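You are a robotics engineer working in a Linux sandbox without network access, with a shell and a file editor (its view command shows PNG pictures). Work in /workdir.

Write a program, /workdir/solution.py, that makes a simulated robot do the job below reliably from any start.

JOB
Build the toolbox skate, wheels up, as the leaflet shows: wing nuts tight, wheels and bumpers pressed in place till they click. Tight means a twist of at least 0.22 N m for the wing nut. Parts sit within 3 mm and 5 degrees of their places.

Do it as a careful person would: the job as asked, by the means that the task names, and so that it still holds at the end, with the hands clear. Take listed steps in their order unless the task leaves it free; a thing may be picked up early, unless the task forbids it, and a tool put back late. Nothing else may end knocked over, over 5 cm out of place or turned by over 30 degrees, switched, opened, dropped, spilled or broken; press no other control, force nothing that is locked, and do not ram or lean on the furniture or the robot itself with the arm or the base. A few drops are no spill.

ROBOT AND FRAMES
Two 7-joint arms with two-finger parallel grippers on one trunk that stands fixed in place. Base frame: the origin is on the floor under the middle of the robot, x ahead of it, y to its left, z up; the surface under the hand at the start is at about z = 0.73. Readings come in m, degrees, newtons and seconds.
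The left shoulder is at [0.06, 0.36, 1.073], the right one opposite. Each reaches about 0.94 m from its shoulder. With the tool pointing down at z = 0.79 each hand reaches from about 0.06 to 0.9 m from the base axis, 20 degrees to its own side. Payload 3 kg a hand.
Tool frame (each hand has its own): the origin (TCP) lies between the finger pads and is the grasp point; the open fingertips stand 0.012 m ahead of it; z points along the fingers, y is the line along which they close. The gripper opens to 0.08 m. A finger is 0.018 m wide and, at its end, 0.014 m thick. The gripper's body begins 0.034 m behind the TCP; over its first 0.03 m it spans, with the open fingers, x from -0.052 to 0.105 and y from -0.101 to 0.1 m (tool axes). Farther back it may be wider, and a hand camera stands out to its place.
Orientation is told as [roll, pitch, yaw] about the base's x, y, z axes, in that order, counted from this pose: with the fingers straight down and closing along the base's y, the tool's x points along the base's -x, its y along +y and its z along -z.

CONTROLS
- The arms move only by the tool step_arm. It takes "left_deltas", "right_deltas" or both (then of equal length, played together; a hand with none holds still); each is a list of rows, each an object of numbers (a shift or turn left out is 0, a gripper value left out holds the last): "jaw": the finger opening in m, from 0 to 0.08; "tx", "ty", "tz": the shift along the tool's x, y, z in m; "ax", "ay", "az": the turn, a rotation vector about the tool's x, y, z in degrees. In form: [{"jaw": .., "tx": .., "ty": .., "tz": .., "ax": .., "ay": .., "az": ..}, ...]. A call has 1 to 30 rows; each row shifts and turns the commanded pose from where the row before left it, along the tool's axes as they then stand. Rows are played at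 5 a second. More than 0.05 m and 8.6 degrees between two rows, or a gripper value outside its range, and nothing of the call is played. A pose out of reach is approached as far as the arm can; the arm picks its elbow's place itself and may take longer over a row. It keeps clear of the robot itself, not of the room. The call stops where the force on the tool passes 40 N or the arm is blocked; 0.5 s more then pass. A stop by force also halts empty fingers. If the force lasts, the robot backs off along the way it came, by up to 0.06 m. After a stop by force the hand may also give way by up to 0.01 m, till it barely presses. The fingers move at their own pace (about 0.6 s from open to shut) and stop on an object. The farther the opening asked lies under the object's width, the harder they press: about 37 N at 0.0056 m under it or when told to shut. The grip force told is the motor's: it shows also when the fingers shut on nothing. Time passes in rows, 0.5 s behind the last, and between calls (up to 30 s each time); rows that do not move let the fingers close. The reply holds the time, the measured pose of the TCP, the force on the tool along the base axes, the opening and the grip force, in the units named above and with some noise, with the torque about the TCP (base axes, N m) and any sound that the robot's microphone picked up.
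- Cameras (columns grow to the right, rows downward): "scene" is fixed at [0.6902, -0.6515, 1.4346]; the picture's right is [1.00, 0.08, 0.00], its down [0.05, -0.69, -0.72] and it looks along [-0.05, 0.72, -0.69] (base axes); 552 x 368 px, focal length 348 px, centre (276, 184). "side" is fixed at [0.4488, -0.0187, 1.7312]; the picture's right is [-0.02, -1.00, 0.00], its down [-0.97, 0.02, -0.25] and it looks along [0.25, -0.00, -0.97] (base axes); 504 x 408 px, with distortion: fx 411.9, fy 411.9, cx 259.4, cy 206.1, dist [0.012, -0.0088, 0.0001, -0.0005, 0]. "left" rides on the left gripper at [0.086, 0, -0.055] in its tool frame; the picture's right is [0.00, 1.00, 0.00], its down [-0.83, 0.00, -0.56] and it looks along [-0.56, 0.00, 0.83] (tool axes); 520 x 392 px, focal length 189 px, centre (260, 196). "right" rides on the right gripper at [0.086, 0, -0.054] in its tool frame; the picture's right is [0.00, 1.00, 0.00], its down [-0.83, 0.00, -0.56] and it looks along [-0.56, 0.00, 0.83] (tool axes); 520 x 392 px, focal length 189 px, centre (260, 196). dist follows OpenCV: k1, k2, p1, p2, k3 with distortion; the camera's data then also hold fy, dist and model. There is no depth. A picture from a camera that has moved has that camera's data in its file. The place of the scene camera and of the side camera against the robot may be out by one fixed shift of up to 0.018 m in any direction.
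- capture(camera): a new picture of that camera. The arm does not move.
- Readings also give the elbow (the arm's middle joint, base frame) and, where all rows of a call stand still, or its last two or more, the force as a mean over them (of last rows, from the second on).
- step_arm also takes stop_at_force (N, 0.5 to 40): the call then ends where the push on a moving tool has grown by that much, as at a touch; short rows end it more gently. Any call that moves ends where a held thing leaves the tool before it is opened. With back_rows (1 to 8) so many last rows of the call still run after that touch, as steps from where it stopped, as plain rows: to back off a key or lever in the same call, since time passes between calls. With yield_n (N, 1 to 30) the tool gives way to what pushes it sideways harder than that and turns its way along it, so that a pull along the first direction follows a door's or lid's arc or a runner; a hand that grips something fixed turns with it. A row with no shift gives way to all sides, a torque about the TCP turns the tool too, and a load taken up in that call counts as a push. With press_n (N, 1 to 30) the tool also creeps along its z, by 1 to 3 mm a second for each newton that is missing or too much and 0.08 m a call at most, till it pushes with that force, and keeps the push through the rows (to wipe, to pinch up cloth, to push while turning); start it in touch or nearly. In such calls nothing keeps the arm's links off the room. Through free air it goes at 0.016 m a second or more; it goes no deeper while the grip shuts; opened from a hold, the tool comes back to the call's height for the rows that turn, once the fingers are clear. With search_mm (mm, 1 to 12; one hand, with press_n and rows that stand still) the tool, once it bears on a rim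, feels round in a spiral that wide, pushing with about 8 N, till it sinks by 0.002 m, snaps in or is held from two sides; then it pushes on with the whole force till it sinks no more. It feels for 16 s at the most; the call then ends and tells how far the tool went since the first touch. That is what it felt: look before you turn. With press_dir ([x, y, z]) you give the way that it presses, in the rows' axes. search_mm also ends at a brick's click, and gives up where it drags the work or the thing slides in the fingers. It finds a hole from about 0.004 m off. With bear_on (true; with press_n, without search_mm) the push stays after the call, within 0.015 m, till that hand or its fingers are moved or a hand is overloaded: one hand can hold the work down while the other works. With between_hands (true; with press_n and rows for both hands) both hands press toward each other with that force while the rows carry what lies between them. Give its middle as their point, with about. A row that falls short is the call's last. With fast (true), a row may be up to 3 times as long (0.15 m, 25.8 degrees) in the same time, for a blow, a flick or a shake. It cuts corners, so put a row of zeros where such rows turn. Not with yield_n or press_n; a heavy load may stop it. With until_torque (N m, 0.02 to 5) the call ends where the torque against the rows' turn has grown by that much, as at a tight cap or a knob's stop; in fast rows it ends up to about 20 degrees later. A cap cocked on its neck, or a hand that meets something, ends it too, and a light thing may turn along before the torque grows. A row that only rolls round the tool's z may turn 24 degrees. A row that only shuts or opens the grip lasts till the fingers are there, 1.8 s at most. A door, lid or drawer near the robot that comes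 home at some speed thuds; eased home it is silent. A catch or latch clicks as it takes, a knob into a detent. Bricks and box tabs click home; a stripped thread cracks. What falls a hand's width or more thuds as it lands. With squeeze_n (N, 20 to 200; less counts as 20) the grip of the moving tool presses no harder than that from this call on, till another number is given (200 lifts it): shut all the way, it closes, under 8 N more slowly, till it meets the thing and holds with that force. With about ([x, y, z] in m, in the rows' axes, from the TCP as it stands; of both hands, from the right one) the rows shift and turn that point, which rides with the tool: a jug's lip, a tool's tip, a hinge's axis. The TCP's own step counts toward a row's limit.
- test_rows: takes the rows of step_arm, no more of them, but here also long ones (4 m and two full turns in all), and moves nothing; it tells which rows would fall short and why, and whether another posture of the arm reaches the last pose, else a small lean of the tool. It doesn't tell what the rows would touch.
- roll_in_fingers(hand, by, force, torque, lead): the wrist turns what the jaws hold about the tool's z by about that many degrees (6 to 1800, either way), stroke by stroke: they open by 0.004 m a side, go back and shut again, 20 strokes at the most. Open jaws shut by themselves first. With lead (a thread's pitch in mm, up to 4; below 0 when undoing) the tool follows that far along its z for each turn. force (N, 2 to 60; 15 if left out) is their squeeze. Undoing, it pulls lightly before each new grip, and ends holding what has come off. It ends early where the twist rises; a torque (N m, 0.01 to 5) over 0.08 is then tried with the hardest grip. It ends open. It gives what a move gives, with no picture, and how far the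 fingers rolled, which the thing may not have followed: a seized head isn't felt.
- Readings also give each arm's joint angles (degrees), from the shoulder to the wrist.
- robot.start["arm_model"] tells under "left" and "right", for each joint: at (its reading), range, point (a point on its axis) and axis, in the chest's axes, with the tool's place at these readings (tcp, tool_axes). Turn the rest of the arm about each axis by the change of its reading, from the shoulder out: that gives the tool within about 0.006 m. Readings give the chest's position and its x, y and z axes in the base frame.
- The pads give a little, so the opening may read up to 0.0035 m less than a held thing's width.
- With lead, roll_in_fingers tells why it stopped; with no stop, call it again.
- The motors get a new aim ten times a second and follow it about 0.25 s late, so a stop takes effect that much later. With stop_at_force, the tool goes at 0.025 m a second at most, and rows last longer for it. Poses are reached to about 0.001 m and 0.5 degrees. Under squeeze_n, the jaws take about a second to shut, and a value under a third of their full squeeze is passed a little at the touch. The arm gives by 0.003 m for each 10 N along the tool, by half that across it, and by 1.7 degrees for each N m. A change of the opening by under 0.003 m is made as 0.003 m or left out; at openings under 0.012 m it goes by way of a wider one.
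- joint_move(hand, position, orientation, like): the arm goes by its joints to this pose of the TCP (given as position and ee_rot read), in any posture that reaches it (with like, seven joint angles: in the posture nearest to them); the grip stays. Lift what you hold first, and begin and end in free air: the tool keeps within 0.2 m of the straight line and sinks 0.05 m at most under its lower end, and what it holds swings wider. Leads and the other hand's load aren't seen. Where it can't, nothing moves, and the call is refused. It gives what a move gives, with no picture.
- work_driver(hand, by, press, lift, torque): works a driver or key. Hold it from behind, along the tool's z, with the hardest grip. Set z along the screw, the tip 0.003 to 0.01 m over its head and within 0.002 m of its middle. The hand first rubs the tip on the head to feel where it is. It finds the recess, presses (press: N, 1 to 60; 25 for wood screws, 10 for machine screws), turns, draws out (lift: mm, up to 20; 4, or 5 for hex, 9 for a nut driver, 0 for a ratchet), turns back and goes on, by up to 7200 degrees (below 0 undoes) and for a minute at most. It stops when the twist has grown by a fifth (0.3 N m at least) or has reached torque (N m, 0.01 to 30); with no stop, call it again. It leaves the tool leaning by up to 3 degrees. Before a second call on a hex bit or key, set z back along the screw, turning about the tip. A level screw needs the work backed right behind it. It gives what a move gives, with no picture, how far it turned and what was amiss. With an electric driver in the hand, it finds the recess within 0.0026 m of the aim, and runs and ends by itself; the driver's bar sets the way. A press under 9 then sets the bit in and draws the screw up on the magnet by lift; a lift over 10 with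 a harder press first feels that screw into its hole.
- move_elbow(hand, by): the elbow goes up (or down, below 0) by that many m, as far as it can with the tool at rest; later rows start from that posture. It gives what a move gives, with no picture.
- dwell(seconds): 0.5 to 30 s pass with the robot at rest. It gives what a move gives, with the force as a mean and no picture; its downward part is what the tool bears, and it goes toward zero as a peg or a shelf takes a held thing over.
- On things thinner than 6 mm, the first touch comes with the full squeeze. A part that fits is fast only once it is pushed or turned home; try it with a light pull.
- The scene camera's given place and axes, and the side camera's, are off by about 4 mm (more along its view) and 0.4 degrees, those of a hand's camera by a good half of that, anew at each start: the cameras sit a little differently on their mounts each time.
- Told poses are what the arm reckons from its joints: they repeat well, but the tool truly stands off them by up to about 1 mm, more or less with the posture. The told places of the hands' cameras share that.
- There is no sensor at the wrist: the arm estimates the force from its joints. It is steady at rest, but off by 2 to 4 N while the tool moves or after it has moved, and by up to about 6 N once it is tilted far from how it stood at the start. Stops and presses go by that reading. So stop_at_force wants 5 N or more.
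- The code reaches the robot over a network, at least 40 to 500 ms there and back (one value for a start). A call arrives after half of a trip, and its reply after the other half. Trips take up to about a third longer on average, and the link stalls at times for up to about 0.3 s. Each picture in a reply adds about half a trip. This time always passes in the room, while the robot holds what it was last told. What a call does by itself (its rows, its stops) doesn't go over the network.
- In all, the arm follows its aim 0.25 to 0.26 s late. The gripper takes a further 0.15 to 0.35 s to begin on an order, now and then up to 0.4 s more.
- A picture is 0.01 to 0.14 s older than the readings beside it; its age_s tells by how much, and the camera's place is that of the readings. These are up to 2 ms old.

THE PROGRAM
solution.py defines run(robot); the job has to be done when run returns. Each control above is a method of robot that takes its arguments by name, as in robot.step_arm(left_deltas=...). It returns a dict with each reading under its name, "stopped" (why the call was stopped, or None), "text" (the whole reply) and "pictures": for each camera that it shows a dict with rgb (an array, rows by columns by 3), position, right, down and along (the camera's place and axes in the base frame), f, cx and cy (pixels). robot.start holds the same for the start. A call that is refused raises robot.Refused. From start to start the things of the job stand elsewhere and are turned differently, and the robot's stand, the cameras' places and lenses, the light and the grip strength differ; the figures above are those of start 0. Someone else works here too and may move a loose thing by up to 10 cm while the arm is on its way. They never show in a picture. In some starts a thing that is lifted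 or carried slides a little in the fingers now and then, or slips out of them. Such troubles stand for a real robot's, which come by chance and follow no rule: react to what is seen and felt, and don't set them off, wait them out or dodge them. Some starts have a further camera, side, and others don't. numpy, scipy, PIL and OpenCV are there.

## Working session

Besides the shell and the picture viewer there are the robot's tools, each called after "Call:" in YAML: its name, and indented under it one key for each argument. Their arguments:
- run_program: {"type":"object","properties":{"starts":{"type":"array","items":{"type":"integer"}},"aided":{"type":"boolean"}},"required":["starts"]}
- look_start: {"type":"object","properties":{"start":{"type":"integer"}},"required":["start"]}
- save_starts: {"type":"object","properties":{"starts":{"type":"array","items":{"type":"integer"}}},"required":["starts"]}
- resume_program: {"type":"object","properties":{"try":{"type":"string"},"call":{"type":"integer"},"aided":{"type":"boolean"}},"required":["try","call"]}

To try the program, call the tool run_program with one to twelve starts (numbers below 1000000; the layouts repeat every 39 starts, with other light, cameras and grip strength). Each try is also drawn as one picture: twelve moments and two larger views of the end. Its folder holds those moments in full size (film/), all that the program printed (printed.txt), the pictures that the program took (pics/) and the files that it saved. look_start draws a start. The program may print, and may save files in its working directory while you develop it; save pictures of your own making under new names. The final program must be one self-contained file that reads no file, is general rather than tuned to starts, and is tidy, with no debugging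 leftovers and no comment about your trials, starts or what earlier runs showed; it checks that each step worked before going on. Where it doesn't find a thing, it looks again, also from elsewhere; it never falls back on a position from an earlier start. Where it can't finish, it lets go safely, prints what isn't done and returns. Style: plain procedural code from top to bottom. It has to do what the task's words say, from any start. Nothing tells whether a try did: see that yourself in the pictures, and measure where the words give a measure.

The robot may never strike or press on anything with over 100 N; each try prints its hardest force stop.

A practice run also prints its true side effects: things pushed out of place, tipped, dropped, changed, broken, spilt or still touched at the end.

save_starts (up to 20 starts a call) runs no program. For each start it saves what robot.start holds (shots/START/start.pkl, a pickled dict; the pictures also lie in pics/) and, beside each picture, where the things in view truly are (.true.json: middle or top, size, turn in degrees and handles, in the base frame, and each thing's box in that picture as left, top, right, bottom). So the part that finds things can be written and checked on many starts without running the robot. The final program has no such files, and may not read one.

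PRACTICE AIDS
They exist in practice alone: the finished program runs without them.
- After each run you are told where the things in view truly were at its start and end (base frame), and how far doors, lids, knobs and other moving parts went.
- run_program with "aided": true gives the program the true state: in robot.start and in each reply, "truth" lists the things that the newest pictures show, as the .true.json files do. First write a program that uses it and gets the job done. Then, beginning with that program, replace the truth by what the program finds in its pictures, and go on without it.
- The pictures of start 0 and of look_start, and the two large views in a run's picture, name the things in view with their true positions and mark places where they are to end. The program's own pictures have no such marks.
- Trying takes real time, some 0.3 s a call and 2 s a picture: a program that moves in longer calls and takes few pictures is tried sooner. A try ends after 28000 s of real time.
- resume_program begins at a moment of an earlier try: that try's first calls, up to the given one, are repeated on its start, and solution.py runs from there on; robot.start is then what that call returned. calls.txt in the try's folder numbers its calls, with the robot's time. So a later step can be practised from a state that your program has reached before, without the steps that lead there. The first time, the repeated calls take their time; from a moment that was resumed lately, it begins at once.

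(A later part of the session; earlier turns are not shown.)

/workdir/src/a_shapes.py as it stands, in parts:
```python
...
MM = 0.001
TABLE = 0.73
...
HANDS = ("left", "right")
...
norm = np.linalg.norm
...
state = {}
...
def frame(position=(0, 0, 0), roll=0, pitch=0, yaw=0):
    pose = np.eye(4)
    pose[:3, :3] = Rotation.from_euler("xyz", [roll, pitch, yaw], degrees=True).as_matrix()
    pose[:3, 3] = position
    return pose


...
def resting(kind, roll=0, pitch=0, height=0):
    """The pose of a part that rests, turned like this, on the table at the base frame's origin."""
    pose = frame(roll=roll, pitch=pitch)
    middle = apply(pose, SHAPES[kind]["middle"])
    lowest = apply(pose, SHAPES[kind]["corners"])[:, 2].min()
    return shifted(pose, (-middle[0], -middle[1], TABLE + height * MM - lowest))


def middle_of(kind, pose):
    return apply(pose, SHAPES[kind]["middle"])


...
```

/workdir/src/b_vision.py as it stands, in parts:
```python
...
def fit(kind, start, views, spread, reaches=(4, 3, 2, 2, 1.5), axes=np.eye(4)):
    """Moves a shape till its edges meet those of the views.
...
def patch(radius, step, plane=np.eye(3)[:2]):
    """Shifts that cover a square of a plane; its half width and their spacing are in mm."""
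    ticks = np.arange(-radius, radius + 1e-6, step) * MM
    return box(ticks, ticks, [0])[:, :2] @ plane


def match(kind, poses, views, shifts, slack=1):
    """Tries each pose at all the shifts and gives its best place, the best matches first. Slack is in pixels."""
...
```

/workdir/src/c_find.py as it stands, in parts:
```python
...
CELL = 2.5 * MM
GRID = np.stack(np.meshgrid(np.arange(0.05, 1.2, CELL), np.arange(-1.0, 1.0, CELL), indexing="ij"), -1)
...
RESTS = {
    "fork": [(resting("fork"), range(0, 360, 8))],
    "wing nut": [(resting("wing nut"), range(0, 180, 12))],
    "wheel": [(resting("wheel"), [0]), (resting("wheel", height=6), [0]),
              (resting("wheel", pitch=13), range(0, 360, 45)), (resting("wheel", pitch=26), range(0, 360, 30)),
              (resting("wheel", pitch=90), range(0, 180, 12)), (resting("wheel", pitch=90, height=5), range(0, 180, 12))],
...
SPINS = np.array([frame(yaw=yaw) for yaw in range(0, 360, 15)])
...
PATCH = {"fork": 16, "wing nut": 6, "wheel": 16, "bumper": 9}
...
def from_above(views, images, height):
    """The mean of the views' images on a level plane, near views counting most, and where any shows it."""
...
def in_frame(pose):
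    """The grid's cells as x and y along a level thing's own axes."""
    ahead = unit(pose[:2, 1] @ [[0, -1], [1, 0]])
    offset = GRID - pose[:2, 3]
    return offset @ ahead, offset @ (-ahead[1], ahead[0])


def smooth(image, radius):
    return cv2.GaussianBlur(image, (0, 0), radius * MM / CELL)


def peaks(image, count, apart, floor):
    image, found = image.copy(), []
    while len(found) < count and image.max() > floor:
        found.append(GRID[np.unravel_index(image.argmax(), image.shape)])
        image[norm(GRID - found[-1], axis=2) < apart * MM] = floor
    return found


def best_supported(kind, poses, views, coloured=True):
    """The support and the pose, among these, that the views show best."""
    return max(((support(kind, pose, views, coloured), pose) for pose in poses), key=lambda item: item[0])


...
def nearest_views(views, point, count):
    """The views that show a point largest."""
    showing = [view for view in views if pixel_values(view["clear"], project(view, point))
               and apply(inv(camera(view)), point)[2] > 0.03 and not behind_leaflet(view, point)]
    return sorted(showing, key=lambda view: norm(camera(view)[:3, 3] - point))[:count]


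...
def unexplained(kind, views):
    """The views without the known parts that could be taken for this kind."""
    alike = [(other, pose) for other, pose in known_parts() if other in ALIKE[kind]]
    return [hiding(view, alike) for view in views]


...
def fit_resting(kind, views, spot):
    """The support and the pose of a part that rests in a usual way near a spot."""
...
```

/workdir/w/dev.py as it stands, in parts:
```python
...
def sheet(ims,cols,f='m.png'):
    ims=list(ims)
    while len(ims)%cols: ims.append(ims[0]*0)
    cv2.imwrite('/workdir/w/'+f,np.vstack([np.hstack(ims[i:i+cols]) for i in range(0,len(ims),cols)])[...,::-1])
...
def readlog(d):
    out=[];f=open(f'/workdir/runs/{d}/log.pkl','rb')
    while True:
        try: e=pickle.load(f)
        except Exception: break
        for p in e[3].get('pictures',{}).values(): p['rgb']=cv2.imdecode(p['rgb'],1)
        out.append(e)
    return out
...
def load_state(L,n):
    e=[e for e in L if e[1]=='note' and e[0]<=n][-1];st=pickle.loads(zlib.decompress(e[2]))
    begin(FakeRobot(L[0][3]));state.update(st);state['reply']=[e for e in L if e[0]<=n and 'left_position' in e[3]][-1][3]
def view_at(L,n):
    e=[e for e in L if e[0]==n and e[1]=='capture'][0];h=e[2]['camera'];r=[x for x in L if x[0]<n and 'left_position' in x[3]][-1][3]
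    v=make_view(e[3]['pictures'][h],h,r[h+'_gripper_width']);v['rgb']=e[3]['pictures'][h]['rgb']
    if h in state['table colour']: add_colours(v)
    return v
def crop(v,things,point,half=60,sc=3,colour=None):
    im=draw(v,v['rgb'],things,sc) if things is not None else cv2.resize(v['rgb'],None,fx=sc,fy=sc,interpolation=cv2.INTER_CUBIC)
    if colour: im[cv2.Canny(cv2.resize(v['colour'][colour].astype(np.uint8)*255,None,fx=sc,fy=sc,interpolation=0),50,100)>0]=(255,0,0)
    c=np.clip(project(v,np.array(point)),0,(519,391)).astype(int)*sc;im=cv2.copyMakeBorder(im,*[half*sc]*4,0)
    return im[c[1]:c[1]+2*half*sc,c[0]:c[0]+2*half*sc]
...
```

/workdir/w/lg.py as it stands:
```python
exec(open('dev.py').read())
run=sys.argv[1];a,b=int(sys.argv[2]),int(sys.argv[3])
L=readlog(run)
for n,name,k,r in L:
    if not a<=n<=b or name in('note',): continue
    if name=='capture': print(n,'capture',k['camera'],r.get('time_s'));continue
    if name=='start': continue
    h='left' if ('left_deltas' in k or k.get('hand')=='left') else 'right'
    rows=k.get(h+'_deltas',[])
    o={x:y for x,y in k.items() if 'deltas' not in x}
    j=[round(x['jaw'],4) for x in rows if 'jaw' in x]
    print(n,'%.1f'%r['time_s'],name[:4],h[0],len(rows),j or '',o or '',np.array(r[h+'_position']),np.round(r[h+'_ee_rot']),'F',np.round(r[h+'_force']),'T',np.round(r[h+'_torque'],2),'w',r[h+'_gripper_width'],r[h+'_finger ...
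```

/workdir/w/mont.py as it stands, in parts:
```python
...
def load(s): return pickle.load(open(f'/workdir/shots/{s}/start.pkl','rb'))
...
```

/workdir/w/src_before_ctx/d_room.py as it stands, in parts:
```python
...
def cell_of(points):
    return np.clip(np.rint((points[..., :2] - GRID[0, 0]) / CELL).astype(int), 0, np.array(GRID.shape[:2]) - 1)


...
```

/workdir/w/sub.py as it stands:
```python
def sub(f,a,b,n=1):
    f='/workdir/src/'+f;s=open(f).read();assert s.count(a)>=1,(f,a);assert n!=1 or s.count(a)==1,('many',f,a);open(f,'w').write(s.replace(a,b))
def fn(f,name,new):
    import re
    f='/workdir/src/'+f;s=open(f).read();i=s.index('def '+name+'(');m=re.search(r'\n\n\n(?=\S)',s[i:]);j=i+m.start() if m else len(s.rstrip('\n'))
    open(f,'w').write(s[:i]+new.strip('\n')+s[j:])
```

```bash
cd /workdir/runs; for s in 166 147 170 175; do echo == $s; grep "TIPPED\|tumbled\|PLAN\|FAILED\|LOOK" 041_start$s/notes.txt | cut -c1-110; done; echo == 172; grep -v "elbow\|unw\|hangs" 041_start172/notes.txt | cut -c1-130 | sed -n 1,200p | grep -n -B12 -A14 "fell short" | head -70;  echo == 153; grep "TIPPED\|tumbled\|PLAN\|FAILED\|LOOK" 041_start153/notes.txt | cut -c1-110 | head -40
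```

```text
== 166
18 36s PLAN fork left 0 13 0.52 [0.659 0.178 0.752]
27 72s TIPPED [565.5 -51.5 802.7]
37 90s tumbled 0.76 0.79 [546.3 -32.4 760.5] 0.20
37 90s PLAN fork left 0 13 0.52 [0.546 -0.032 0.760]
48 125s PLAN fork left 2 13 1.06 [0.728 0.271 0.752]
57 150s TIPPED [423.1 40.0 836.7]
61 156s PLAN fork left 2 13 1.26 [0.705 0.333 0.752]
75 198s PLAN fork left 3 0 1.53 [0.555 0.196 0.752]
83 216s TIPPED [610.9 -87.5 818.7]
95 239s tumbled 0.26 0.85 [588.3 -122.4 765.7] 21.64
95 239s PLAN fork left 3 27 2.28 [0.588 -0.122 0.766]
108 278s PLAN fork left 1 2 2.21 [0.417 0.019 0.752]
116 298s TIPPED [396.9 34.5 835.7]
120 305s PLAN fork right 1 14 2.14 [0.383 0.055 0.752]
== 147
18 33s PLAN fork left 0 13 1.27 [0.660 0.314 0.752]
26 69s TIPPED [604.3 167.3 793.5]
36 87s tumbled 0.22 0.77 [627.6 158.1 766.3] 22.20
36 87s PLAN fork left 0 37 2.08 [0.628 0.158 0.766]
50 122s PLAN fork left 1 0 1.17 [0.768 0.531 0.752]
55 138s FAILED stopped in row 23 (left hand): the held thing left the tool; the comma
61 147s PLAN fork right 3 13 1.35 [0.442 0.289 0.752]
72 179s TIPPED [630.5 56.6 802.3]
84 201s tumbled 0.77 0.78 [626.6 75.0 760.4] 0.11
84 201s PLAN fork right 3 33 2.87 [0.627 0.075 0.760]
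97 232s PLAN fork right 1 15 1.84 [0.550 0.293 0.752]
108 254s PLAN fork left 2 14 2.35 [0.584 0.409 0.752]
118 280s TIPPED [450.1 10.2 805.1]
130 306s tumbled 0.13 0.32 [271.8 29.7 755.5] 71.27
136 331s tumbled 0.03 0.37 [260.5 84.3 742.4] 102.32
136 331s LOOK
162 401s tumbled 0.14 0.33 [272.7 -66.1 748.1] 158.82
169 426s tumbled 0.22 0.82 [495.8 18.4 748.7] 89.64
169 426s PLAN fork right None 41 13.22 [0.496 0.018 0.749]
181 462s PLAN fork left 2 14 2.10 [0.460 -0.040 0.751]
185 475s FAILED the fork is not where it was seen
189 482s PLAN fork left 2 14 1.68 [0.461 -0.015 0.752]
== 170
20 40s PLAN fork left None 42 3.65 [0.866 0.319 0.752]
35 104s PLAN fork right 2 0 1.19 [0.458 0.041 0.752]
45 134s TIPPED [613.7 -45.2 830.7]
56 156s tumbled 0.68 0.73 [594.2 -33.5 760.4] 0.64
56 156s PLAN fork right 1 33 2.96 [0.594 -0.034 0.760]
65 191s TIPPED [455.0 49.8 802.2]
69 198s PLAN fork right 2 0 1.07 [0.423 0.074 0.752]
84 241s FAILED the fork is not made out in the fingers
94 257s PLAN fork right 2 0 1.01 [0.459 0.019 0.752]
105 278s PLAN fork left 3 0 2.24 [0.627 0.272 0.752]
116 311s TIPPED [641.8 -11.0 811.1]
126 330s tumbled 0.71 0.78 [666.2 -9.3 760.9] 0.09
126 330s PLAN fork left 3 0 0.62 [0.666 -0.009 0.761]
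138 369s PLAN fork left 1 4 2.68 [0.573 0.356 0.752]
152 397s PLAN fork left 0 28 5.27 [0.742 0.334 0.752]
161 419s TIPPED [450.9 44.6 803.3]
165 426s PLAN fork left 0 3 2.00 [0.427 0.037 0.752]
== 175
18 35s PLAN fork left 0 13 1.14 [0.629 0.292 0.752]
26 69s TIPPED [570.5 70.9 818.1]
36 88s tumbled 0.61 0.72 [581.1 55.9 760.6] 0.19
36 88s PLAN fork left 0 13 0.70 [0.581 0.056 0.761]
48 138s PLAN fork left 1 0 1.03 [0.728 0.349 0.752]
50 144s FAILED the fork is not where it was seen
54 150s PLAN fork left 1 0 1.39 [0.661 0.370 0.752]
62 170s TIPPED [371.3 -4.2 798.3]
66 177s PLAN fork left 3 2 1.98 [0.397 -0.005 0.752]
75 195s TIPPED [567.7 -43.0 818.0]
86 217s tumbled 0.27 0.76 [591.5 -59.0 768.0] 9.59
86 217s PLAN fork right 2 26 3.62 [0.592 -0.059 0.768]
99 263s TIPPED [356.7 -2.2 806.8]
103 270s PLAN fork right 2 1 1.78 [0.332 -0.016 0.752]
116 292s PLAN fork left 3 3 2.89 [0.491 0.360 0.752]
132 324s PLAN fork left 1 4 3.33 [0.826 0.254 0.751]
== 172
15-60 154s PLAN fork left 1 1 1.86 [0.571 0.383 0.752]
16-63 179s refind fork 0.87 [0.1 0.0 0.0] 0.12
17-65 184s grip fork 36.10 30.10 [-0.1 0.5 -0.1]
18-68 192s in hand fork 0.94 [0.3 -0.8 0.3 -0.1 -0.2 0.3] 0.95 [0.3 -0.8 0.3 -0.1 -0.1 0.3]
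19-68 192s deck [0.9 0.3] [-0.7 0.5 -0.2]
20-70 195s fork over 6.81
21-71 198s search [-0.3 0.3 0.9] stopped in row 1 (left hand): it sank and bears again, or is held from 
22-74 200s deck [0.9 0.4] [-0.8 0.5 0.1]
23-74 200s seat fork 0.84 [0.4 0.2 0.0]
24-74 200s PLAN fork left 2 16 2.27 [0.460 0.333 0.752]
25-77 207s refind fork 0.84 [-0.1 0.3 0.1] 0.30
26-79 212s grip fork 36.00 30.00 [-0.2 0.4 0.6]
27:81 219s FAILED the arm fell short
28:83 226s FAILED the arm fell short
29:85 230s FAILED the arm fell short
30-94 248s spot fork [0.505 -0.053 0.738] 0.77
31-94 248s PLAN fork left 3 0 1.34 [0.493 -0.042 0.752]
32-97 255s refind fork 0.85 [-0.3 0.5 -0.1] 0.56
33-99 260s grip fork 36.10 29.90 [0.1 0.6 -0.2]
34:102 267s FAILED the arm fell short
35:104 272s FAILED the arm fell short
36:106 277s FAILED the arm fell short
37-115 293s spot fork [0.460 -0.070 0.738] 0.80
38-115 293s PLAN fork left 3 0 0.86 [0.457 -0.039 0.752]
39-118 299s refind fork 0.89 [-0.5 -0.3 0.0] 0.26
40-120 304s grip fork 36.00 30.40 [0.3 -0.2 -0.0]
41-121 306s FAILED stopped in row 9 (left hand): the held thing left the tool; the comman
42-129 318s spot fork [0.448 -0.023 0.738] 0.23
43-138 332s tumbled 0.26 0.86 [432.5 -16.7 748.7] 89.98
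44-138 332s PLAN fork left 0 33 4.01 [0.760 0.495 0.752]
45-141 357s refind fork 0.81 [-0.1 -0.5 0.1] 0.14
46-143 361s grip fork 36.00 30.10 [-0.2 0.5 0.4]
47-144 363s FAILED stopped in row 4 (left hand): the held thing left the tool; the comman
48-152 375s spot fork [0.733 0.512 0.738] 0.79
49-152 375s PLAN fork left 0 13 2.97 [0.761 0.501 0.752]
50-154 379s refind fork 0.84 [-0.1 0.0 0.0] 0.18
== 153
20 44s PLAN fork left 0 17 2.58 [0.899 0.304 0.752]
29 91s TIPPED [645.1 -54.0 809.2]
41 122s tumbled 0.78 0.79 [645.6 -34.9 760.4] 0.19
41 122s PLAN fork right 1 37 6.46 [0.646 -0.035 0.760]
54 173s TIPPED [385.2 -112.3 828.8]
58 182s PLAN fork right 1 13 1.16 [0.485 0.200 0.752]
70 214s PLAN fork left 0 13 1.65 [0.784 0.183 0.752]
87 270s PLAN fork left 3 0 1.29 [0.624 0.324 0.752]
95 291s TIPPED [604.0 41.2 828.1]
105 313s tumbled 0.27 0.85 [593.7 10.4 766.0] 24.73
111 339s tumbled 0.00 0.40 [579.4 59.1 750.4] 152.63
117 367s tumbled 0.00 0.36 [557.6 -57.9 766.8] 156.21
117 367s PLAN fork left 3 27 2.34 [0.594 0.010 0.766]
129 405s LOOK
153 465s tumbled 0.07 0.35 [628.0 -647.4 751.7] 167.74
159 497s tumbled 0.16 0.34 [275.0 39.8 754.0] 160.25
167 529s tumbled 0.05 0.33 [638.5 147.8 759.5] 166.14
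167 529s LOOK
191 595s tumbled 0.16 0.39 [281.0 -44.1 759.7] 150.17
200 632s tumbled 0.12 0.39 [946.5 -607.8 777.0] 128.64
200 632s LOOK
225 705s tumbled 0.12 0.44 [699.6 115.2 757.6] 4.10
225 705s LOOK
249 771s tumbled 0.21 0.32 [276.9 62.6 760.0] 132.54
255 798s tumbled 0.07 0.42 [636.7 -653.6 756.0] 132.09
261 825s tumbled 0.20 0.32 [262.2 -17.4 744.6] 95.09
267 852s tumbled 0.13 0.32 [254.3 -87.6 753.4] 133.77
273 877s tumbled 0.21 0.36 [273.3 54.7 774.4] 164.37
273 877s LOOK
298 947s tumbled 0.15 0.43 [279.8 -28.0 770.1] 134.72
305 976s tumbled 0.07 0.37 [631.6 -666.9 743.1] 157.22
305 976s LOOK
328 1042s tumbled 0.23 0.37 [267.1 -29.2 754.9] 82.25
334 1067s tumbled 0.06 0.42 [645.0 136.1 749.8] 101.56
334 1067s LOOK
359 1139s tumbled 0.21 0.36 [261.7 98.6 744.3] 93.74
365 1166s tumbled 0.13 0.33 [254.4 -83.1 754.2] 134.93
```

```bash
cd /workdir/w; python lg.py 041_start172 76 108 j | cut -c1-230; grep -v "elbow\|unw\|hangs" ../runs/041_start170/notes.txt | awk '$1>=69 && $1<=94' | cut -c1-150; cat > t44.py <<'E'
exec(open('dev.py').read())
ims=[]
for run,a,b,p in (('041_start153',54,58,(0.351,-0.194,0.748)),('041_start153',129,147,(0.351,-0.194,0.748)),('041_start147',118,123,(0.496,0.018,0.749)),('041_start172',122,129,(0.4325,-0.0167,0.749))):
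    L=readlog(run);load_state(L,a)
    vs=[view_at(L,e[0]) for e in L if e[1]=='capture' and a<e[0]<=b]
    near=nearest_views(vs,np.array(p),3);print(run,len(vs),len(near))
    ims+=[crop(v,None,p,52,3,'fork') for v in near]
sheet(ims,4)
E
python t44.py
```

```text
76 207.4 move l 0  {'hand': 'left', 'by': 0.3} [0.4497 0.3555 0.7999] [  0.  16. -65.] F [-2.  2.  2.] T [-0.21 -0.25 -0.26] w 0.048 0.0 J [ 161  -14 -160  150  -40   31  -27]  
77 capture left None
78 210.7 step l 12  {'stop_at_force': 10} [0.4495 0.3567 0.7501] [ -0.  16. -66.] F [-1.  2.  3.] T [-0.48 -0.19 -0.11] w 0.048 0.1 J [ 143  -28 -146  144  -63   34  -12]  
79 212.4 step l 1 [0.0]  [0.4495 0.3569 0.7503] [ -0.  16. -66.] F [-2.  2.  2.] T [-0.45 -0.22 -0.14] w 0.036 30.0 J [ 143  -28 -146  144  -63   34  -12]  
80 217.9 step l 26   [0.5205 0.0656 0.8131] [38.  5. 17.] F [-1.  0. -1.] T [-0.1  -0.07 -0.36] w 0.036 29.9 J [164 -98 -89  92 -91 129  93]  
81 218.9 move l 0  {'hand': 'left', 'by': 0.3} [0.5201 0.0649 0.8129] [38.  5. 17.] F [-3.  1.  0.] T [-0.34 -0.23 -0.38] w 0.036 30.4 J [164 -94 -92  92 -88 126  93]  
82 224.6 step l 22   [ 0.4866 -0.0045  0.8176] [ 12.  21. -53.] F [-2. -0.  0.] T [-0.04 -0.23 -0.26] w 0.036 29.9 J [164 -92 -92 103 -92 113  31]  
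83 225.5 move l 0  {'hand': 'left', 'by': 0.3} [ 0.4866 -0.0044  0.8177] [ 13.  21. -53.] F [-2. -0.  0.] T [-0.04 -0.24 -0.26] w 0.036 29.7 J [164 -92 -92 103 -92 113  31]  
84 229.5 step l 10   [ 0.4718 -0.027   0.8019] [ 10.  17. -42.] F [-0.  2.  1.] T [-0.24  0.17 -0.07] w 0.036 30.0 J [164 -99 -90 103 -94 111  44]  
85 230.4 move l 0  {'hand': 'left', 'by': 0.3} [ 0.472  -0.0269  0.8014] [ 10.  17. -42.] F [-2.  0.  1.] T [-0.1  -0.01 -0.1 ] w 0.036 30.1 J [164 -98 -91 103 -93 110  44]  
86 236.0 step l 27  {'stop_at_force': 6} [ 0.4722 -0.0253  0.7562] [ 10.  17. -42.] F [-0. -1.  1.] T [ 0.02  0.15 -0.01] w 0.036 29.8 J [164 -99 -95 102 -96 106  44]  
87 238.2 step l 5 [0.048]  [ 0.4668 -0.029   0.8014] [ 10.  16. -41.] F [-1.  1.  2.] T [-0.14 -0.06 -0.38] w 0.048 0.0 J [164 -99 -90 103 -94 111  45]  
88 capture left None
89 240.8 step l 8 [0.08]  [ 0.475  -0.0263  0.8797] [ 0.  0. -0.] F [-2.  0.  2.] T [ 0.03 -0.1  -0.26] w 0.0799 0.1 J [151 -82 -92 117 -83  84  87]  
90 242.5 move l 0  {'hand': 'left', 'by': 0.3} [ 0.4749 -0.0264  0.8796] [ 0.  0. -0.] F [0. 0. 3.] T [ 0.    0.09 -0.18] w 0.0799 0.1 J [ 163  -39 -118  121  -47   49   73]  
91 capture left None
92 246.4 step l 15 [0.08]  [ 0.4743 -0.0241  0.879 ] [   0.    0. -100.] F [0. 0. 3.] T [-0.01  0.1  -0.05] w 0.0799 0.0 J [ 155  -55 -106  119  -63   61  -18]  
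93 247.7 move l 0  {'hand': 'left', 'by': 0.3} [ 0.474  -0.0241  0.8795] [   0.    0. -100.] F [-0.  0.  3.] T [-0.05 -0.07 -0.15] w 0.0799 0.0 J [ 163  -39 -118  121  -47   49  -26]  
94 capture left None
95 254.0 step l 18 [0.048]  [ 0.4742 -0.024   0.7999] [  0.   0. 136.] F [-1.  1.  4.] T [-0.06  0.05 -0.03] w 0.048 0.0 J [ 158  -64 -113  117  -74   59 -138]  
96 255.1 move l 0  {'hand': 'left', 'by': 0.3} [ 0.4742 -0.024   0.8   ] [  0.   0. 136.] F [-0.  1.  2.] T [-0.12  0.16 -0.07] w 0.048 0.2 J [ 164  -54 -120  118  -66   50 -141]  
97 capture left None
98 258.3 step l 12  {'stop_at_force': 10} [ 0.4739 -0.0233  0.7495] [ -0.   0. 137.] F [-0. -1.  4.] T [ 0.15  0.03 -0.11] w 0.048 0.1 J [ 164  -64 -121  115  -76   53 -136]  
99 260.0 step l 1 [0.0]  [ 0.4738 -0.0233  0.7495] [ -0.   0. 137.] F [ 0. -1.  3.] T [ 0.14  0.07 -0.12] w 0.0361 29.9 J [ 164  -64 -121  115  -76   53 -136]  
100 265.2 step l 30   [ 0.4628 -0.0611  0.7781] [ -16.    2. -112.] F [0. 0. 2.] T [-0.25 -0.08 -0.19] w 0.036 29.8 J [164 -99 -94  99 -86  97 -28]  
101 266.2 step l 10   [ 0.4592 -0.0576  0.7806] [ -15.    7. -102.] F [0. 0. 1.] T [-0.13 -0.03 -0.22] w 0.036 29.5 J [164 -98 -94 100 -86  99 -16]  
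102 267.1 move l 0  {'hand': 'left', 'by': 0.3} [ 0.4593 -0.0575  0.7812] [ -15.    7. -102.] F [0. 0. 2.] T [-0.14 -0.07 -0.19] w 0.036 29.3 J [164 -98 -94 100 -86  99 -16]  
103 271.5 step l 11   [ 0.4587 -0.0653  0.793 ] [-12.   7. -95.] F [ 0. -1.  1.] T [-0.01  0.08 -0.26] w 0.036 30.0 J [164 -99 -92 101 -88  99  -8]  
104 272.4 move l 0  {'hand': 'left', 'by': 0.3} [ 0.4587 -0.0654  0.7925] [-12.   7. -95.] F [ 1. -1.  1.] T [-0.04  0.1  -0.25] w 0.036 30.0 J [164 -99 -92 101 -88  99  -8]  
105 276.1 step l 10   [ 0.4593 -0.0692  0.794 ] [-11.   7. -91.] F [0. 1. 1.] T [-0.28  0.08 -0.29] w 0.036 29.9 J [164 -98 -92 102 -88  98  -4]  
106 277.0 move l 0  {'hand': 'left', 'by': 0.3} [ 0.4593 -0.0691  0.794 ] [-11.   7. -91.] F [0. 1. 1.] T [-0.28  0.07 -0.29] w 0.036 29.4 J [164 -98 -92 102 -88  98  -4]  
107 282.1 step l 23  {'stop_at_force': 6} [ 0.4597 -0.0669  0.7549] [-11.   7. -91.] F [-2. -1.  4.] T [-0.03 -0.2  -0.24] w 0.036 29.5 J [164 -99 -97 101 -90  93  -5] stopped in row 22 (left hand): the force on the tool changed b
108 283.9 step l 5 [0.048]  [ 0.4684 -0.0664  0.7995] [-11.   7. -91.] F [-2.  1.  0.] T [-0.21  0.   -0.13] w 0.048 0.1 J [164 -96 -93 101 -87  97  -5]  
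69 198s spot fork [0.413 0.075 0.738] 0.71
69 198s PLAN fork right 2 0 1.07 [0.423 0.074 0.752]
71 208s refind fork 0.80 [0.9 -0.3 0.1] 0.39
73 213s grip fork 36.00 38.60 [-0.1 -0.3 0.1]
75 217s in hand fork 0.15 [-0.1 0.3 -0.0 0.0 0.1 -0.0] 0.33 [-17.0 -0.3 -4.6 0.0 12.9 0.0]
75 217s deck [0.8 0.4] [-0.2 0.7 -0.0]
79 222s fork over 18.64
80 231s search [1.1 -2.2 11.0] stopped in row 1 (right hand): it sank and bears again, or is held fro 
81 238s search [-5.8 -5.6 11.0] None 
84 241s in hand fork 0.25 [-1.2 0.7 -0.1 0.0 0.0 -0.0] 0.40 [-18.4 0.7 -9.1 0.1 10.8 -0.1]
84 241s FAILED the fork is not made out in the fingers
86 246s in hand fork 0.23 [-0.9 0.4 0.1 0.0 -0.1 -0.0] 0.39 [-17.2 0.7 -10.1 -0.0 11.5 0.0]
88 248s set down fork True 11.00
94 257s spot fork [0.458 0.050 0.738] 0.69
94 257s PLAN fork right 2 0 1.01 [0.459 0.019 0.752]
041_start153 2 2
041_start153 8 3
041_start147 1 1
041_start172 3 3
```

View /workdir/w/m.png

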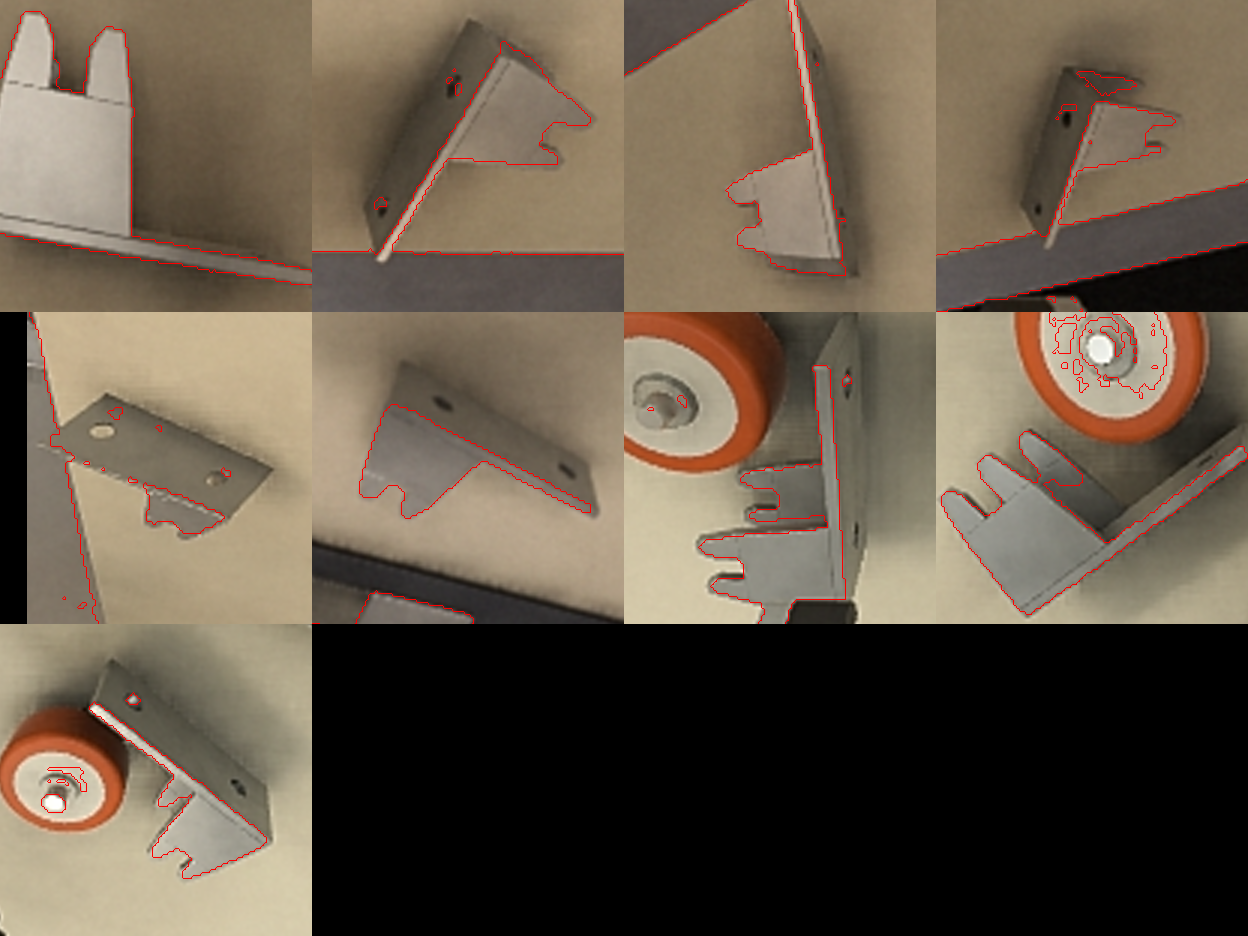

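```bash
cd /workdir/w; python lg.py 041_start172 68 76 j | cut -c1-230; grep "elbow" ../runs/041_start172/notes.txt | head -5; cat > t45.py <<'E'
exec(open('dev.py').read())
import re
for f in sorted(glob.glob('/workdir/runs/0[234]*/log.pkl')):
    d=f.split('/')[-2];F=open(f,'rb');m=[];k=0
    while True:
        try: e=pickle.load(F)
        except Exception: break
        for h in HANDS:
            j=e[3].get(h+'_joint angles')
            if j is not None and (h+'_deltas' in e[2] or e[2].get('hand')==h): m.append((abs(j[2]),e[0],e[1],h,np.round(j).astype(int)))
    if m:
        b=max(m,key=lambda x:x[0])
        if b[0]>75: print(d,sum(x[0]>75 for x in m),*b[1:])
E
python t45.py; python - <<'E'
import pickle
d=pickle.load(open('/workdir/shots/0/start.pkl','rb'));print(d['arm_model']['left']['range'])
E
```

```text
68 capture left None
69 192.9 step l 2   [0.636  0.0267 0.7741] [  0.   8. -90.] F [-2. -1.  1.] T [ 0.15  0.   -0.27] w 0.036 30.0 J [ 164  -75 -115   89  -76   73  -23]  
70 195.2 step l 11  {'stop_at_force': 9} [0.6361 0.0272 0.7639] [  0.   8. -90.] F [ 0. -1.  3.] T [ 0.01  0.18 -0.23] w 0.036 30.1 J [ 164  -76 -114   89  -78   74  -23] stopped in row 8 (left hand): the force on the tool changed
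71 198.0 step l 1  {'press_n': 10, 'search_mm': 3, 'press_dir': [-0.1426289337055115, -0.0034549638011730777, 0.9897702008522793]} [0.636  0.0271 0.758 ] [  0.   8. -90.] F [ 0. -0.  1.] T [ 0.19  0.25 -0.19] w 0.036 30.0 J [ 164 
72 200.0 step l 5 [0.048]  [0.6357 0.0274 0.803 ] [  0.   8. -90.] F [-1. -0.  4.] T [-0.02  0.03 -0.23] w 0.048 0.0 J [ 162  -74 -112   90  -76   76  -23]  
73 capture left None
74 capture left None
75 205.1 step l 15 [0.048]  [0.4494 0.3559 0.8   ] [  0.  16. -65.] F [0. 0. 2.] T [-0.1   0.07 -0.3 ] w 0.048 0.1 J [ 103  -53 -106  145  -80   68   -6]  
76 207.4 move l 0  {'hand': 'left', 'by': 0.3} [0.4497 0.3555 0.7999] [  0.  16. -65.] F [-2.  2.  2.] T [-0.21 -0.25 -0.26] w 0.048 0.0 J [ 161  -14 -160  150  -40   31  -27]  
42 121s elbow -57.51 [131.2 52.2 -66.2 161.3 30.5 0.2 -4.5]
43 124s elbow -17.31 [113.3 18.3 -71.8 153.8 -84.1 26.3 77.4] [0.2 0.0 1.0]
47 132s elbow 38.80 [115.3 -36.9 -93.1 148.6 -56.8 45.6 68.3]
48 134s elbow 6.77 [113.6 -6.2 -86.9 152.8 -12.8 28.2 37.9] [-0.6 1.1 0.0]
50 138s elbow 27.80 [116.1 -26.0 -93.3 149.9 -45.9 37.7 -38.6]
026_start139 1 520 step_arm right [ 37 -26 -76 139 -33  53  -6]
026_start142 2 478 step_arm right [ 126   32  -78  142   50   43 -111]
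031_start139 3 27 step_arm left [-54 -31  91 151  51  41  75]
038_start153 1 353 step_arm right [ 40 -31 -78 138 -38  56  -2]
040_start163 1 376 step_arm left [ 44 -44 -80 137 -50  64   6]
040_start166 1 339 step_arm left [ 39 -30 -77 138 -37  55  -3]
040_start170 1 354 step_arm left [ 44 -41 -80 137 -47  61   4]
040_start175 8 295 move_elbow right [-98 -63 154  71 -19  82 -49]
041_start153 10 356 move_elbow right [ -99  -21  164  137   14   24 -108]
041_start172 87 151 move_elbow left [ 154  -38 -163   94  -14   50  -63]
[[-164.0, 164.0], [-99.0, 99.0], [-164.0, 164.0], [6.0, 174.0], [-164.0, 164.0], [-33.0, 179.0], [-209.0, 119.0]]
```

```bash
cd /workdir/src; PYTHONPATH=/workdir/w python3 - <<'E'
from sub import *
fn('c_find.py','colour_spots','''
def colour_spots(kind, views, count, around=None, height=None):
    """Points over the table where the views show a patch of the kind's colour and size, the clearest first."""
    height = height or (TABLE + 8 * MM if kind == "fork" else middle_of(kind, RESTS[kind][0][0])[2])
    evidence = from_above(views, [view["colour"][kind] for view in views], height)[0] * state["table"]
    evidence = smooth(evidence, PATCH[kind]) - 0.8 * smooth(evidence, 2.2 * PATCH[kind])
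    evidence[~state["table"] | (norm(GRID - state["deck"][:2, 3], axis=2) > 0.66)] = 0
    if state["leaflet"] is not None:
        x, y = in_frame(state["leaflet"])
        evidence[(x > 0) & (abs(y) < 0.21)] = 0
    if around is not None:
        evidence[norm(GRID - around[:2], axis=2) > 0.22] = 0
    return [np.r_[spot, height] for spot in peaks(evidence, count, 2.6 * PATCH[kind], 0.04)]
''')
E
cd ../w; cat > t46.py <<'E'
exec(open('dev.py').read())
side=[resting('fork',roll=k*90) for k in(1,-1)]
for run,a,b,p,around in (('041_start153',54,58,(0.351,-0.194,0.748),(.385,-.112,.74)),('041_start153',129,147,(0.351,-0.194,0.748),None),('041_start153',167,185,(0.351,-0.194,0.748),None),('041_start147',118,124,(0.496,0.018,0.749),(.45,.01,.74)),('041_start147',136,155,(0.496,0.018,0.749),None),('041_start172',124,129,(0.4325,-0.0167,0.749),(.45,-.02,.74))):
    L=readlog(run);load_state(L,b if around is None else a)
    vs=[view_at(L,e[0]) for e in L if e[1]=='capture' and a<e[0]<=b];print(run,len(vs))
    state['loose']=[q for q in state['loose'] if q['kind']!='fork' or around is not None and norm(q['pose'][:2,3]-around[:2])>.1]
    vs=unexplained('fork',vs)
    edge=cv2.distanceTransform(state['table'].astype(np.uint8),cv2.DIST_L2,5)*CELL
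    for h in (None,TABLE+.034):
        for s in colour_spots('fork',vs,8,None if around is None else np.array(around),h):
            near=nearest_views(vs,s,3)
            t=time.time();r=fit_resting('fork',vs,s)[0]
            poses=[frame((s[0],s[1],0))@q@w for w in side for q in SPINS]
            sc=0
            if near:
                st=match('fork',poses,near,patch(40,4),2)[:4];sc,P=best_supported('fork',[fit('fork',x,near,(6,6,1,1,1,10),(6,4,3,2,1.5)) for x in st],near,False)
            print('  ',h and 34,(s[:2]*1000).round(),'d %.0f'%(norm(s[:2]-p[:2])*1000),'edge %.0f'%(edge[tuple(cell_of(s))]*1000),'rest %.2f side %.2f'%(r,sc),'%.1fs'%(time.time()-t))
E
python t46.py
```

```text
041_start153 2
   None [ 373. -203.] d 23 edge 88 rest 0.28 side 0.84 0.4s
   None [293.  72.] d 273 edge 8 rest 0.21 side 0.32 0.2s
   None [290.  30.] d 232 edge 5 rest 0.20 side 0.34 0.4s
   None [290. -13.] d 191 edge 5 rest 0.20 side 0.34 0.4s
   None [ 288. -300.] d 124 edge 2 rest 0.21 side 0.29 0.2s
   None [ 288. -258.] d 90 edge 2 rest 0.21 side 0.28 0.2s
   None [ 290. -115.] d 100 edge 5 rest 0.23 side 0.33 0.4s
   None [ 295. -160.] d 66 edge 10 rest 0.19 side 0.36 0.4s
   34 [303.  55.] d 254 edge 18 rest 0.17 side 0.44 0.2s
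   34 [ 378. -198.] d 27 edge 92 rest 0.28 side 0.84 0.4s
   34 [ 300. -258.] d 81 edge 15 rest 0.22 side 0.34 0.2s
   34 [ 300. -300.] d 118 edge 15 rest 0.19 side 0.27 0.2s
   34 [300.  12.] d 213 edge 15 rest 0.28 side 0.44 0.2s
   34 [315.  95.] d 291 edge 30 rest 0.10 side 0.23 0.4s
   34 [298. -30.] d 173 edge 12 rest 0.17 side 0.35 0.4s
   34 [ 298. -215.] d 57 edge 12 rest 0.23 side 0.40 0.4s
041_start153 8
   None [ 360. -205.] d 14 edge 75 rest 0.22 side 0.77 0.6s
   None [ 963. -323.] d 625 edge 48 rest 0.00 side 0.00 0.0s
   None [598. 120.] d 399 edge 308 rest 0.14 side 0.31 0.6s
   None [600.  50.] d 349 edge 315 rest 0.13 side 0.28 0.6s
   None [293. 140.] d 339 edge 5 rest 0.29 side 0.48 0.3s
   None [ 290. -130.] d 88 edge 5 rest 0.27 side 0.43 0.4s
   None [293.  12.] d 215 edge 8 rest 0.23 side 0.38 0.4s
   None [ 290. -173.] d 65 edge 5 rest 0.23 side 0.48 0.3s
   34 [308. 135.] d 332 edge 20 rest 0.19 side 0.48 0.4s
   34 [ 895. -620.] d 691 edge 88 rest 0.12 side 0.41 0.2s
   34 [ 305. -110.] d 96 edge 20 rest 0.24 side 0.43 0.4s
   34 [308.  10.] d 209 edge 22 rest 0.16 side 0.37 0.5s
   34 [ 303. -558.] d 367 edge 18 rest 0.14 side 0.28 0.2s
   34 [ 303. -478.] d 288 edge 18 rest 0.23 side 0.25 0.2s
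   34 [ 378. -198.] d 27 edge 92 rest 0.28 side 0.79 0.7s
   34 [ 303. -360.] d 173 edge 18 rest 0.21 side 0.33 0.6s
041_start153 8
   None [ 355. -198.] d 5 edge 70 rest 0.31 side 0.78 0.6s
   None [ 950. -568.] d 706 edge 54 rest 0.19 side 0.34 0.2s
   None [293. -40.] d 165 edge 8 rest 0.25 side 0.54 0.2s
   None [ 983. -308.] d 642 edge 28 rest 0.00 side 0.00 0.0s
   None [293.  92.] d 292 edge 8 rest 0.22 side 0.46 0.6s
   None [ 940. -300.] d 598 edge 70 rest 0.00 side 0.00 0.0s
   None [ 290. -173.] d 65 edge 5 rest 0.27 side 0.45 0.4s
   None [ 290. -368.] d 184 edge 5 rest 0.22 side 0.33 0.6s
   34 [308. -38.] d 162 edge 22 rest 0.22 side 0.52 0.2s
   34 [465. 405.] d 610 edge 20 rest 0.12 side 0.33 0.2s
   34 [ 305. -155.] d 60 edge 20 rest 0.19 side 0.81 0.2s
   34 [ 305. -198.] d 46 edge 20 rest 0.23 side 0.77 0.4s
   34 [305. 100.] d 298 edge 20 rest 0.22 side 0.46 0.6s
   34 [325. 400.] d 595 edge 19 rest 0.13 side 0.33 0.3s
   34 [423. 405.] d 603 edge 18 rest 0.12 side 0.33 0.2s
   34 [ 303. -365.] d 178 edge 18 rest 0.15 side 0.33 0.6s
041_start147 2
   None [498.  -0.] d 18 edge 212 rest 0.26 side 0.83 0.4s
   None [290.  37.] d 207 edge 5 rest 0.32 side 0.48 0.2s
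   None [610. 152.] d 176 edge 322 rest 0.04 side 0.30 0.4s
   None [290. -93.] d 234 edge 5 rest 0.33 side 0.34 0.2s
   None [475.  35.] d 27 edge 190 rest 0.29 side 0.83 0.5s
   None [598. -70.] d 134 edge 312 rest 0.13 side 0.56 0.2s
   None [290.  80.] d 215 edge 2 rest 0.31 side 0.48 0.4s
   34 [490.  -8.] d 26 edge 205 rest 0.28 side 0.83 0.4s
   34 [303.  17.] d 194 edge 18 rest 0.23 side 0.58 0.2s
   34 [300. -95.] d 226 edge 15 rest 0.32 side 0.42 0.2s
   34 [305. 175.] d 247 edge 18 rest 0.12 side 0.28 0.2s
   34 [ 298. -138.] d 252 edge 12 rest 0.24 side 0.40 0.2s
   34 [300. 117.] d 220 edge 12 rest 0.33 side 0.37 0.3s
   34 [305.  75.] d 199 edge 18 rest 0.25 side 0.58 0.3s
   34 [478.  32.] d 24 edge 192 rest 0.28 side 0.83 0.4s
041_start147 7
   None [485.  -0.] d 21 edge 200 rest 0.26 side 0.78 0.6s
   None [598. 185.] d 195 edge 310 rest 0.14 side 0.28 0.6s
   None [480. -43.] d 63 edge 195 rest 0.22 side 0.54 0.6s
   None [595. 142.] d 159 edge 308 rest 0.12 side 0.29 0.6s
   None [ 288. -185.] d 291 edge 5 rest 0.20 side 0.32 0.4s
   None [ 288. -228.] d 322 edge 5 rest 0.15 side 0.27 0.4s
   None [ 288. -270.] d 356 edge 5 rest 0.20 side 0.30 0.6s
   None [598. 227.] d 233 edge 300 rest 0.14 side 0.30 0.6s
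   34 [303.  30.] d 194 edge 18 rest 0.20 side 0.49 0.2s
   34 [305. 197.] d 262 edge 18 rest 0.26 side 0.47 0.2s
   34 [ 895. -520.] d 670 edge 115 rest 0.17 side 0.40 0.2s
   34 [488.  -5.] d 25 edge 202 rest 0.27 side 0.78 0.6s
   34 [308. 240.] d 291 edge 18 rest 0.17 side 0.50 0.2s
   34 [ 300. -403.] d 464 edge 18 rest 0.20 side 0.23 0.4s
   34 [ 300. -465.] d 521 edge 15 rest 0.13 side 0.27 0.2s
   34 [ 298. -360.] d 427 edge 15 rest 0.25 side 0.29 0.4s
041_start172 2
   None [425. -58.] d 41 edge 241 rest 0.21 side 0.83 0.4s
   None [563.  75.] d 159 edge 365 rest 0.09 side 0.28 0.4s
   None [598.  52.] d 179 edge 362 rest 0.01 side 0.26 0.4s
   None [448. -23.] d 16 edge 260 rest 0.23 side 0.83 0.4s
   None [540. 110.] d 166 edge 340 rest 0.06 side 0.28 0.4s
   34 [433. -43.] d 26 edge 247 rest 0.26 side 0.83 0.4s
   34 [565.  70.] d 158 edge 369 rest 0.07 side 0.29 0.4s
   34 [600.  47.] d 179 edge 360 rest 0.03 side 0.29 0.2s
   34 [455.  -8.] d 24 edge 267 rest 0.24 side 0.83 0.4s
   34 [530.  92.] d 146 edge 332 rest 0.08 side 0.28 0.4s
```

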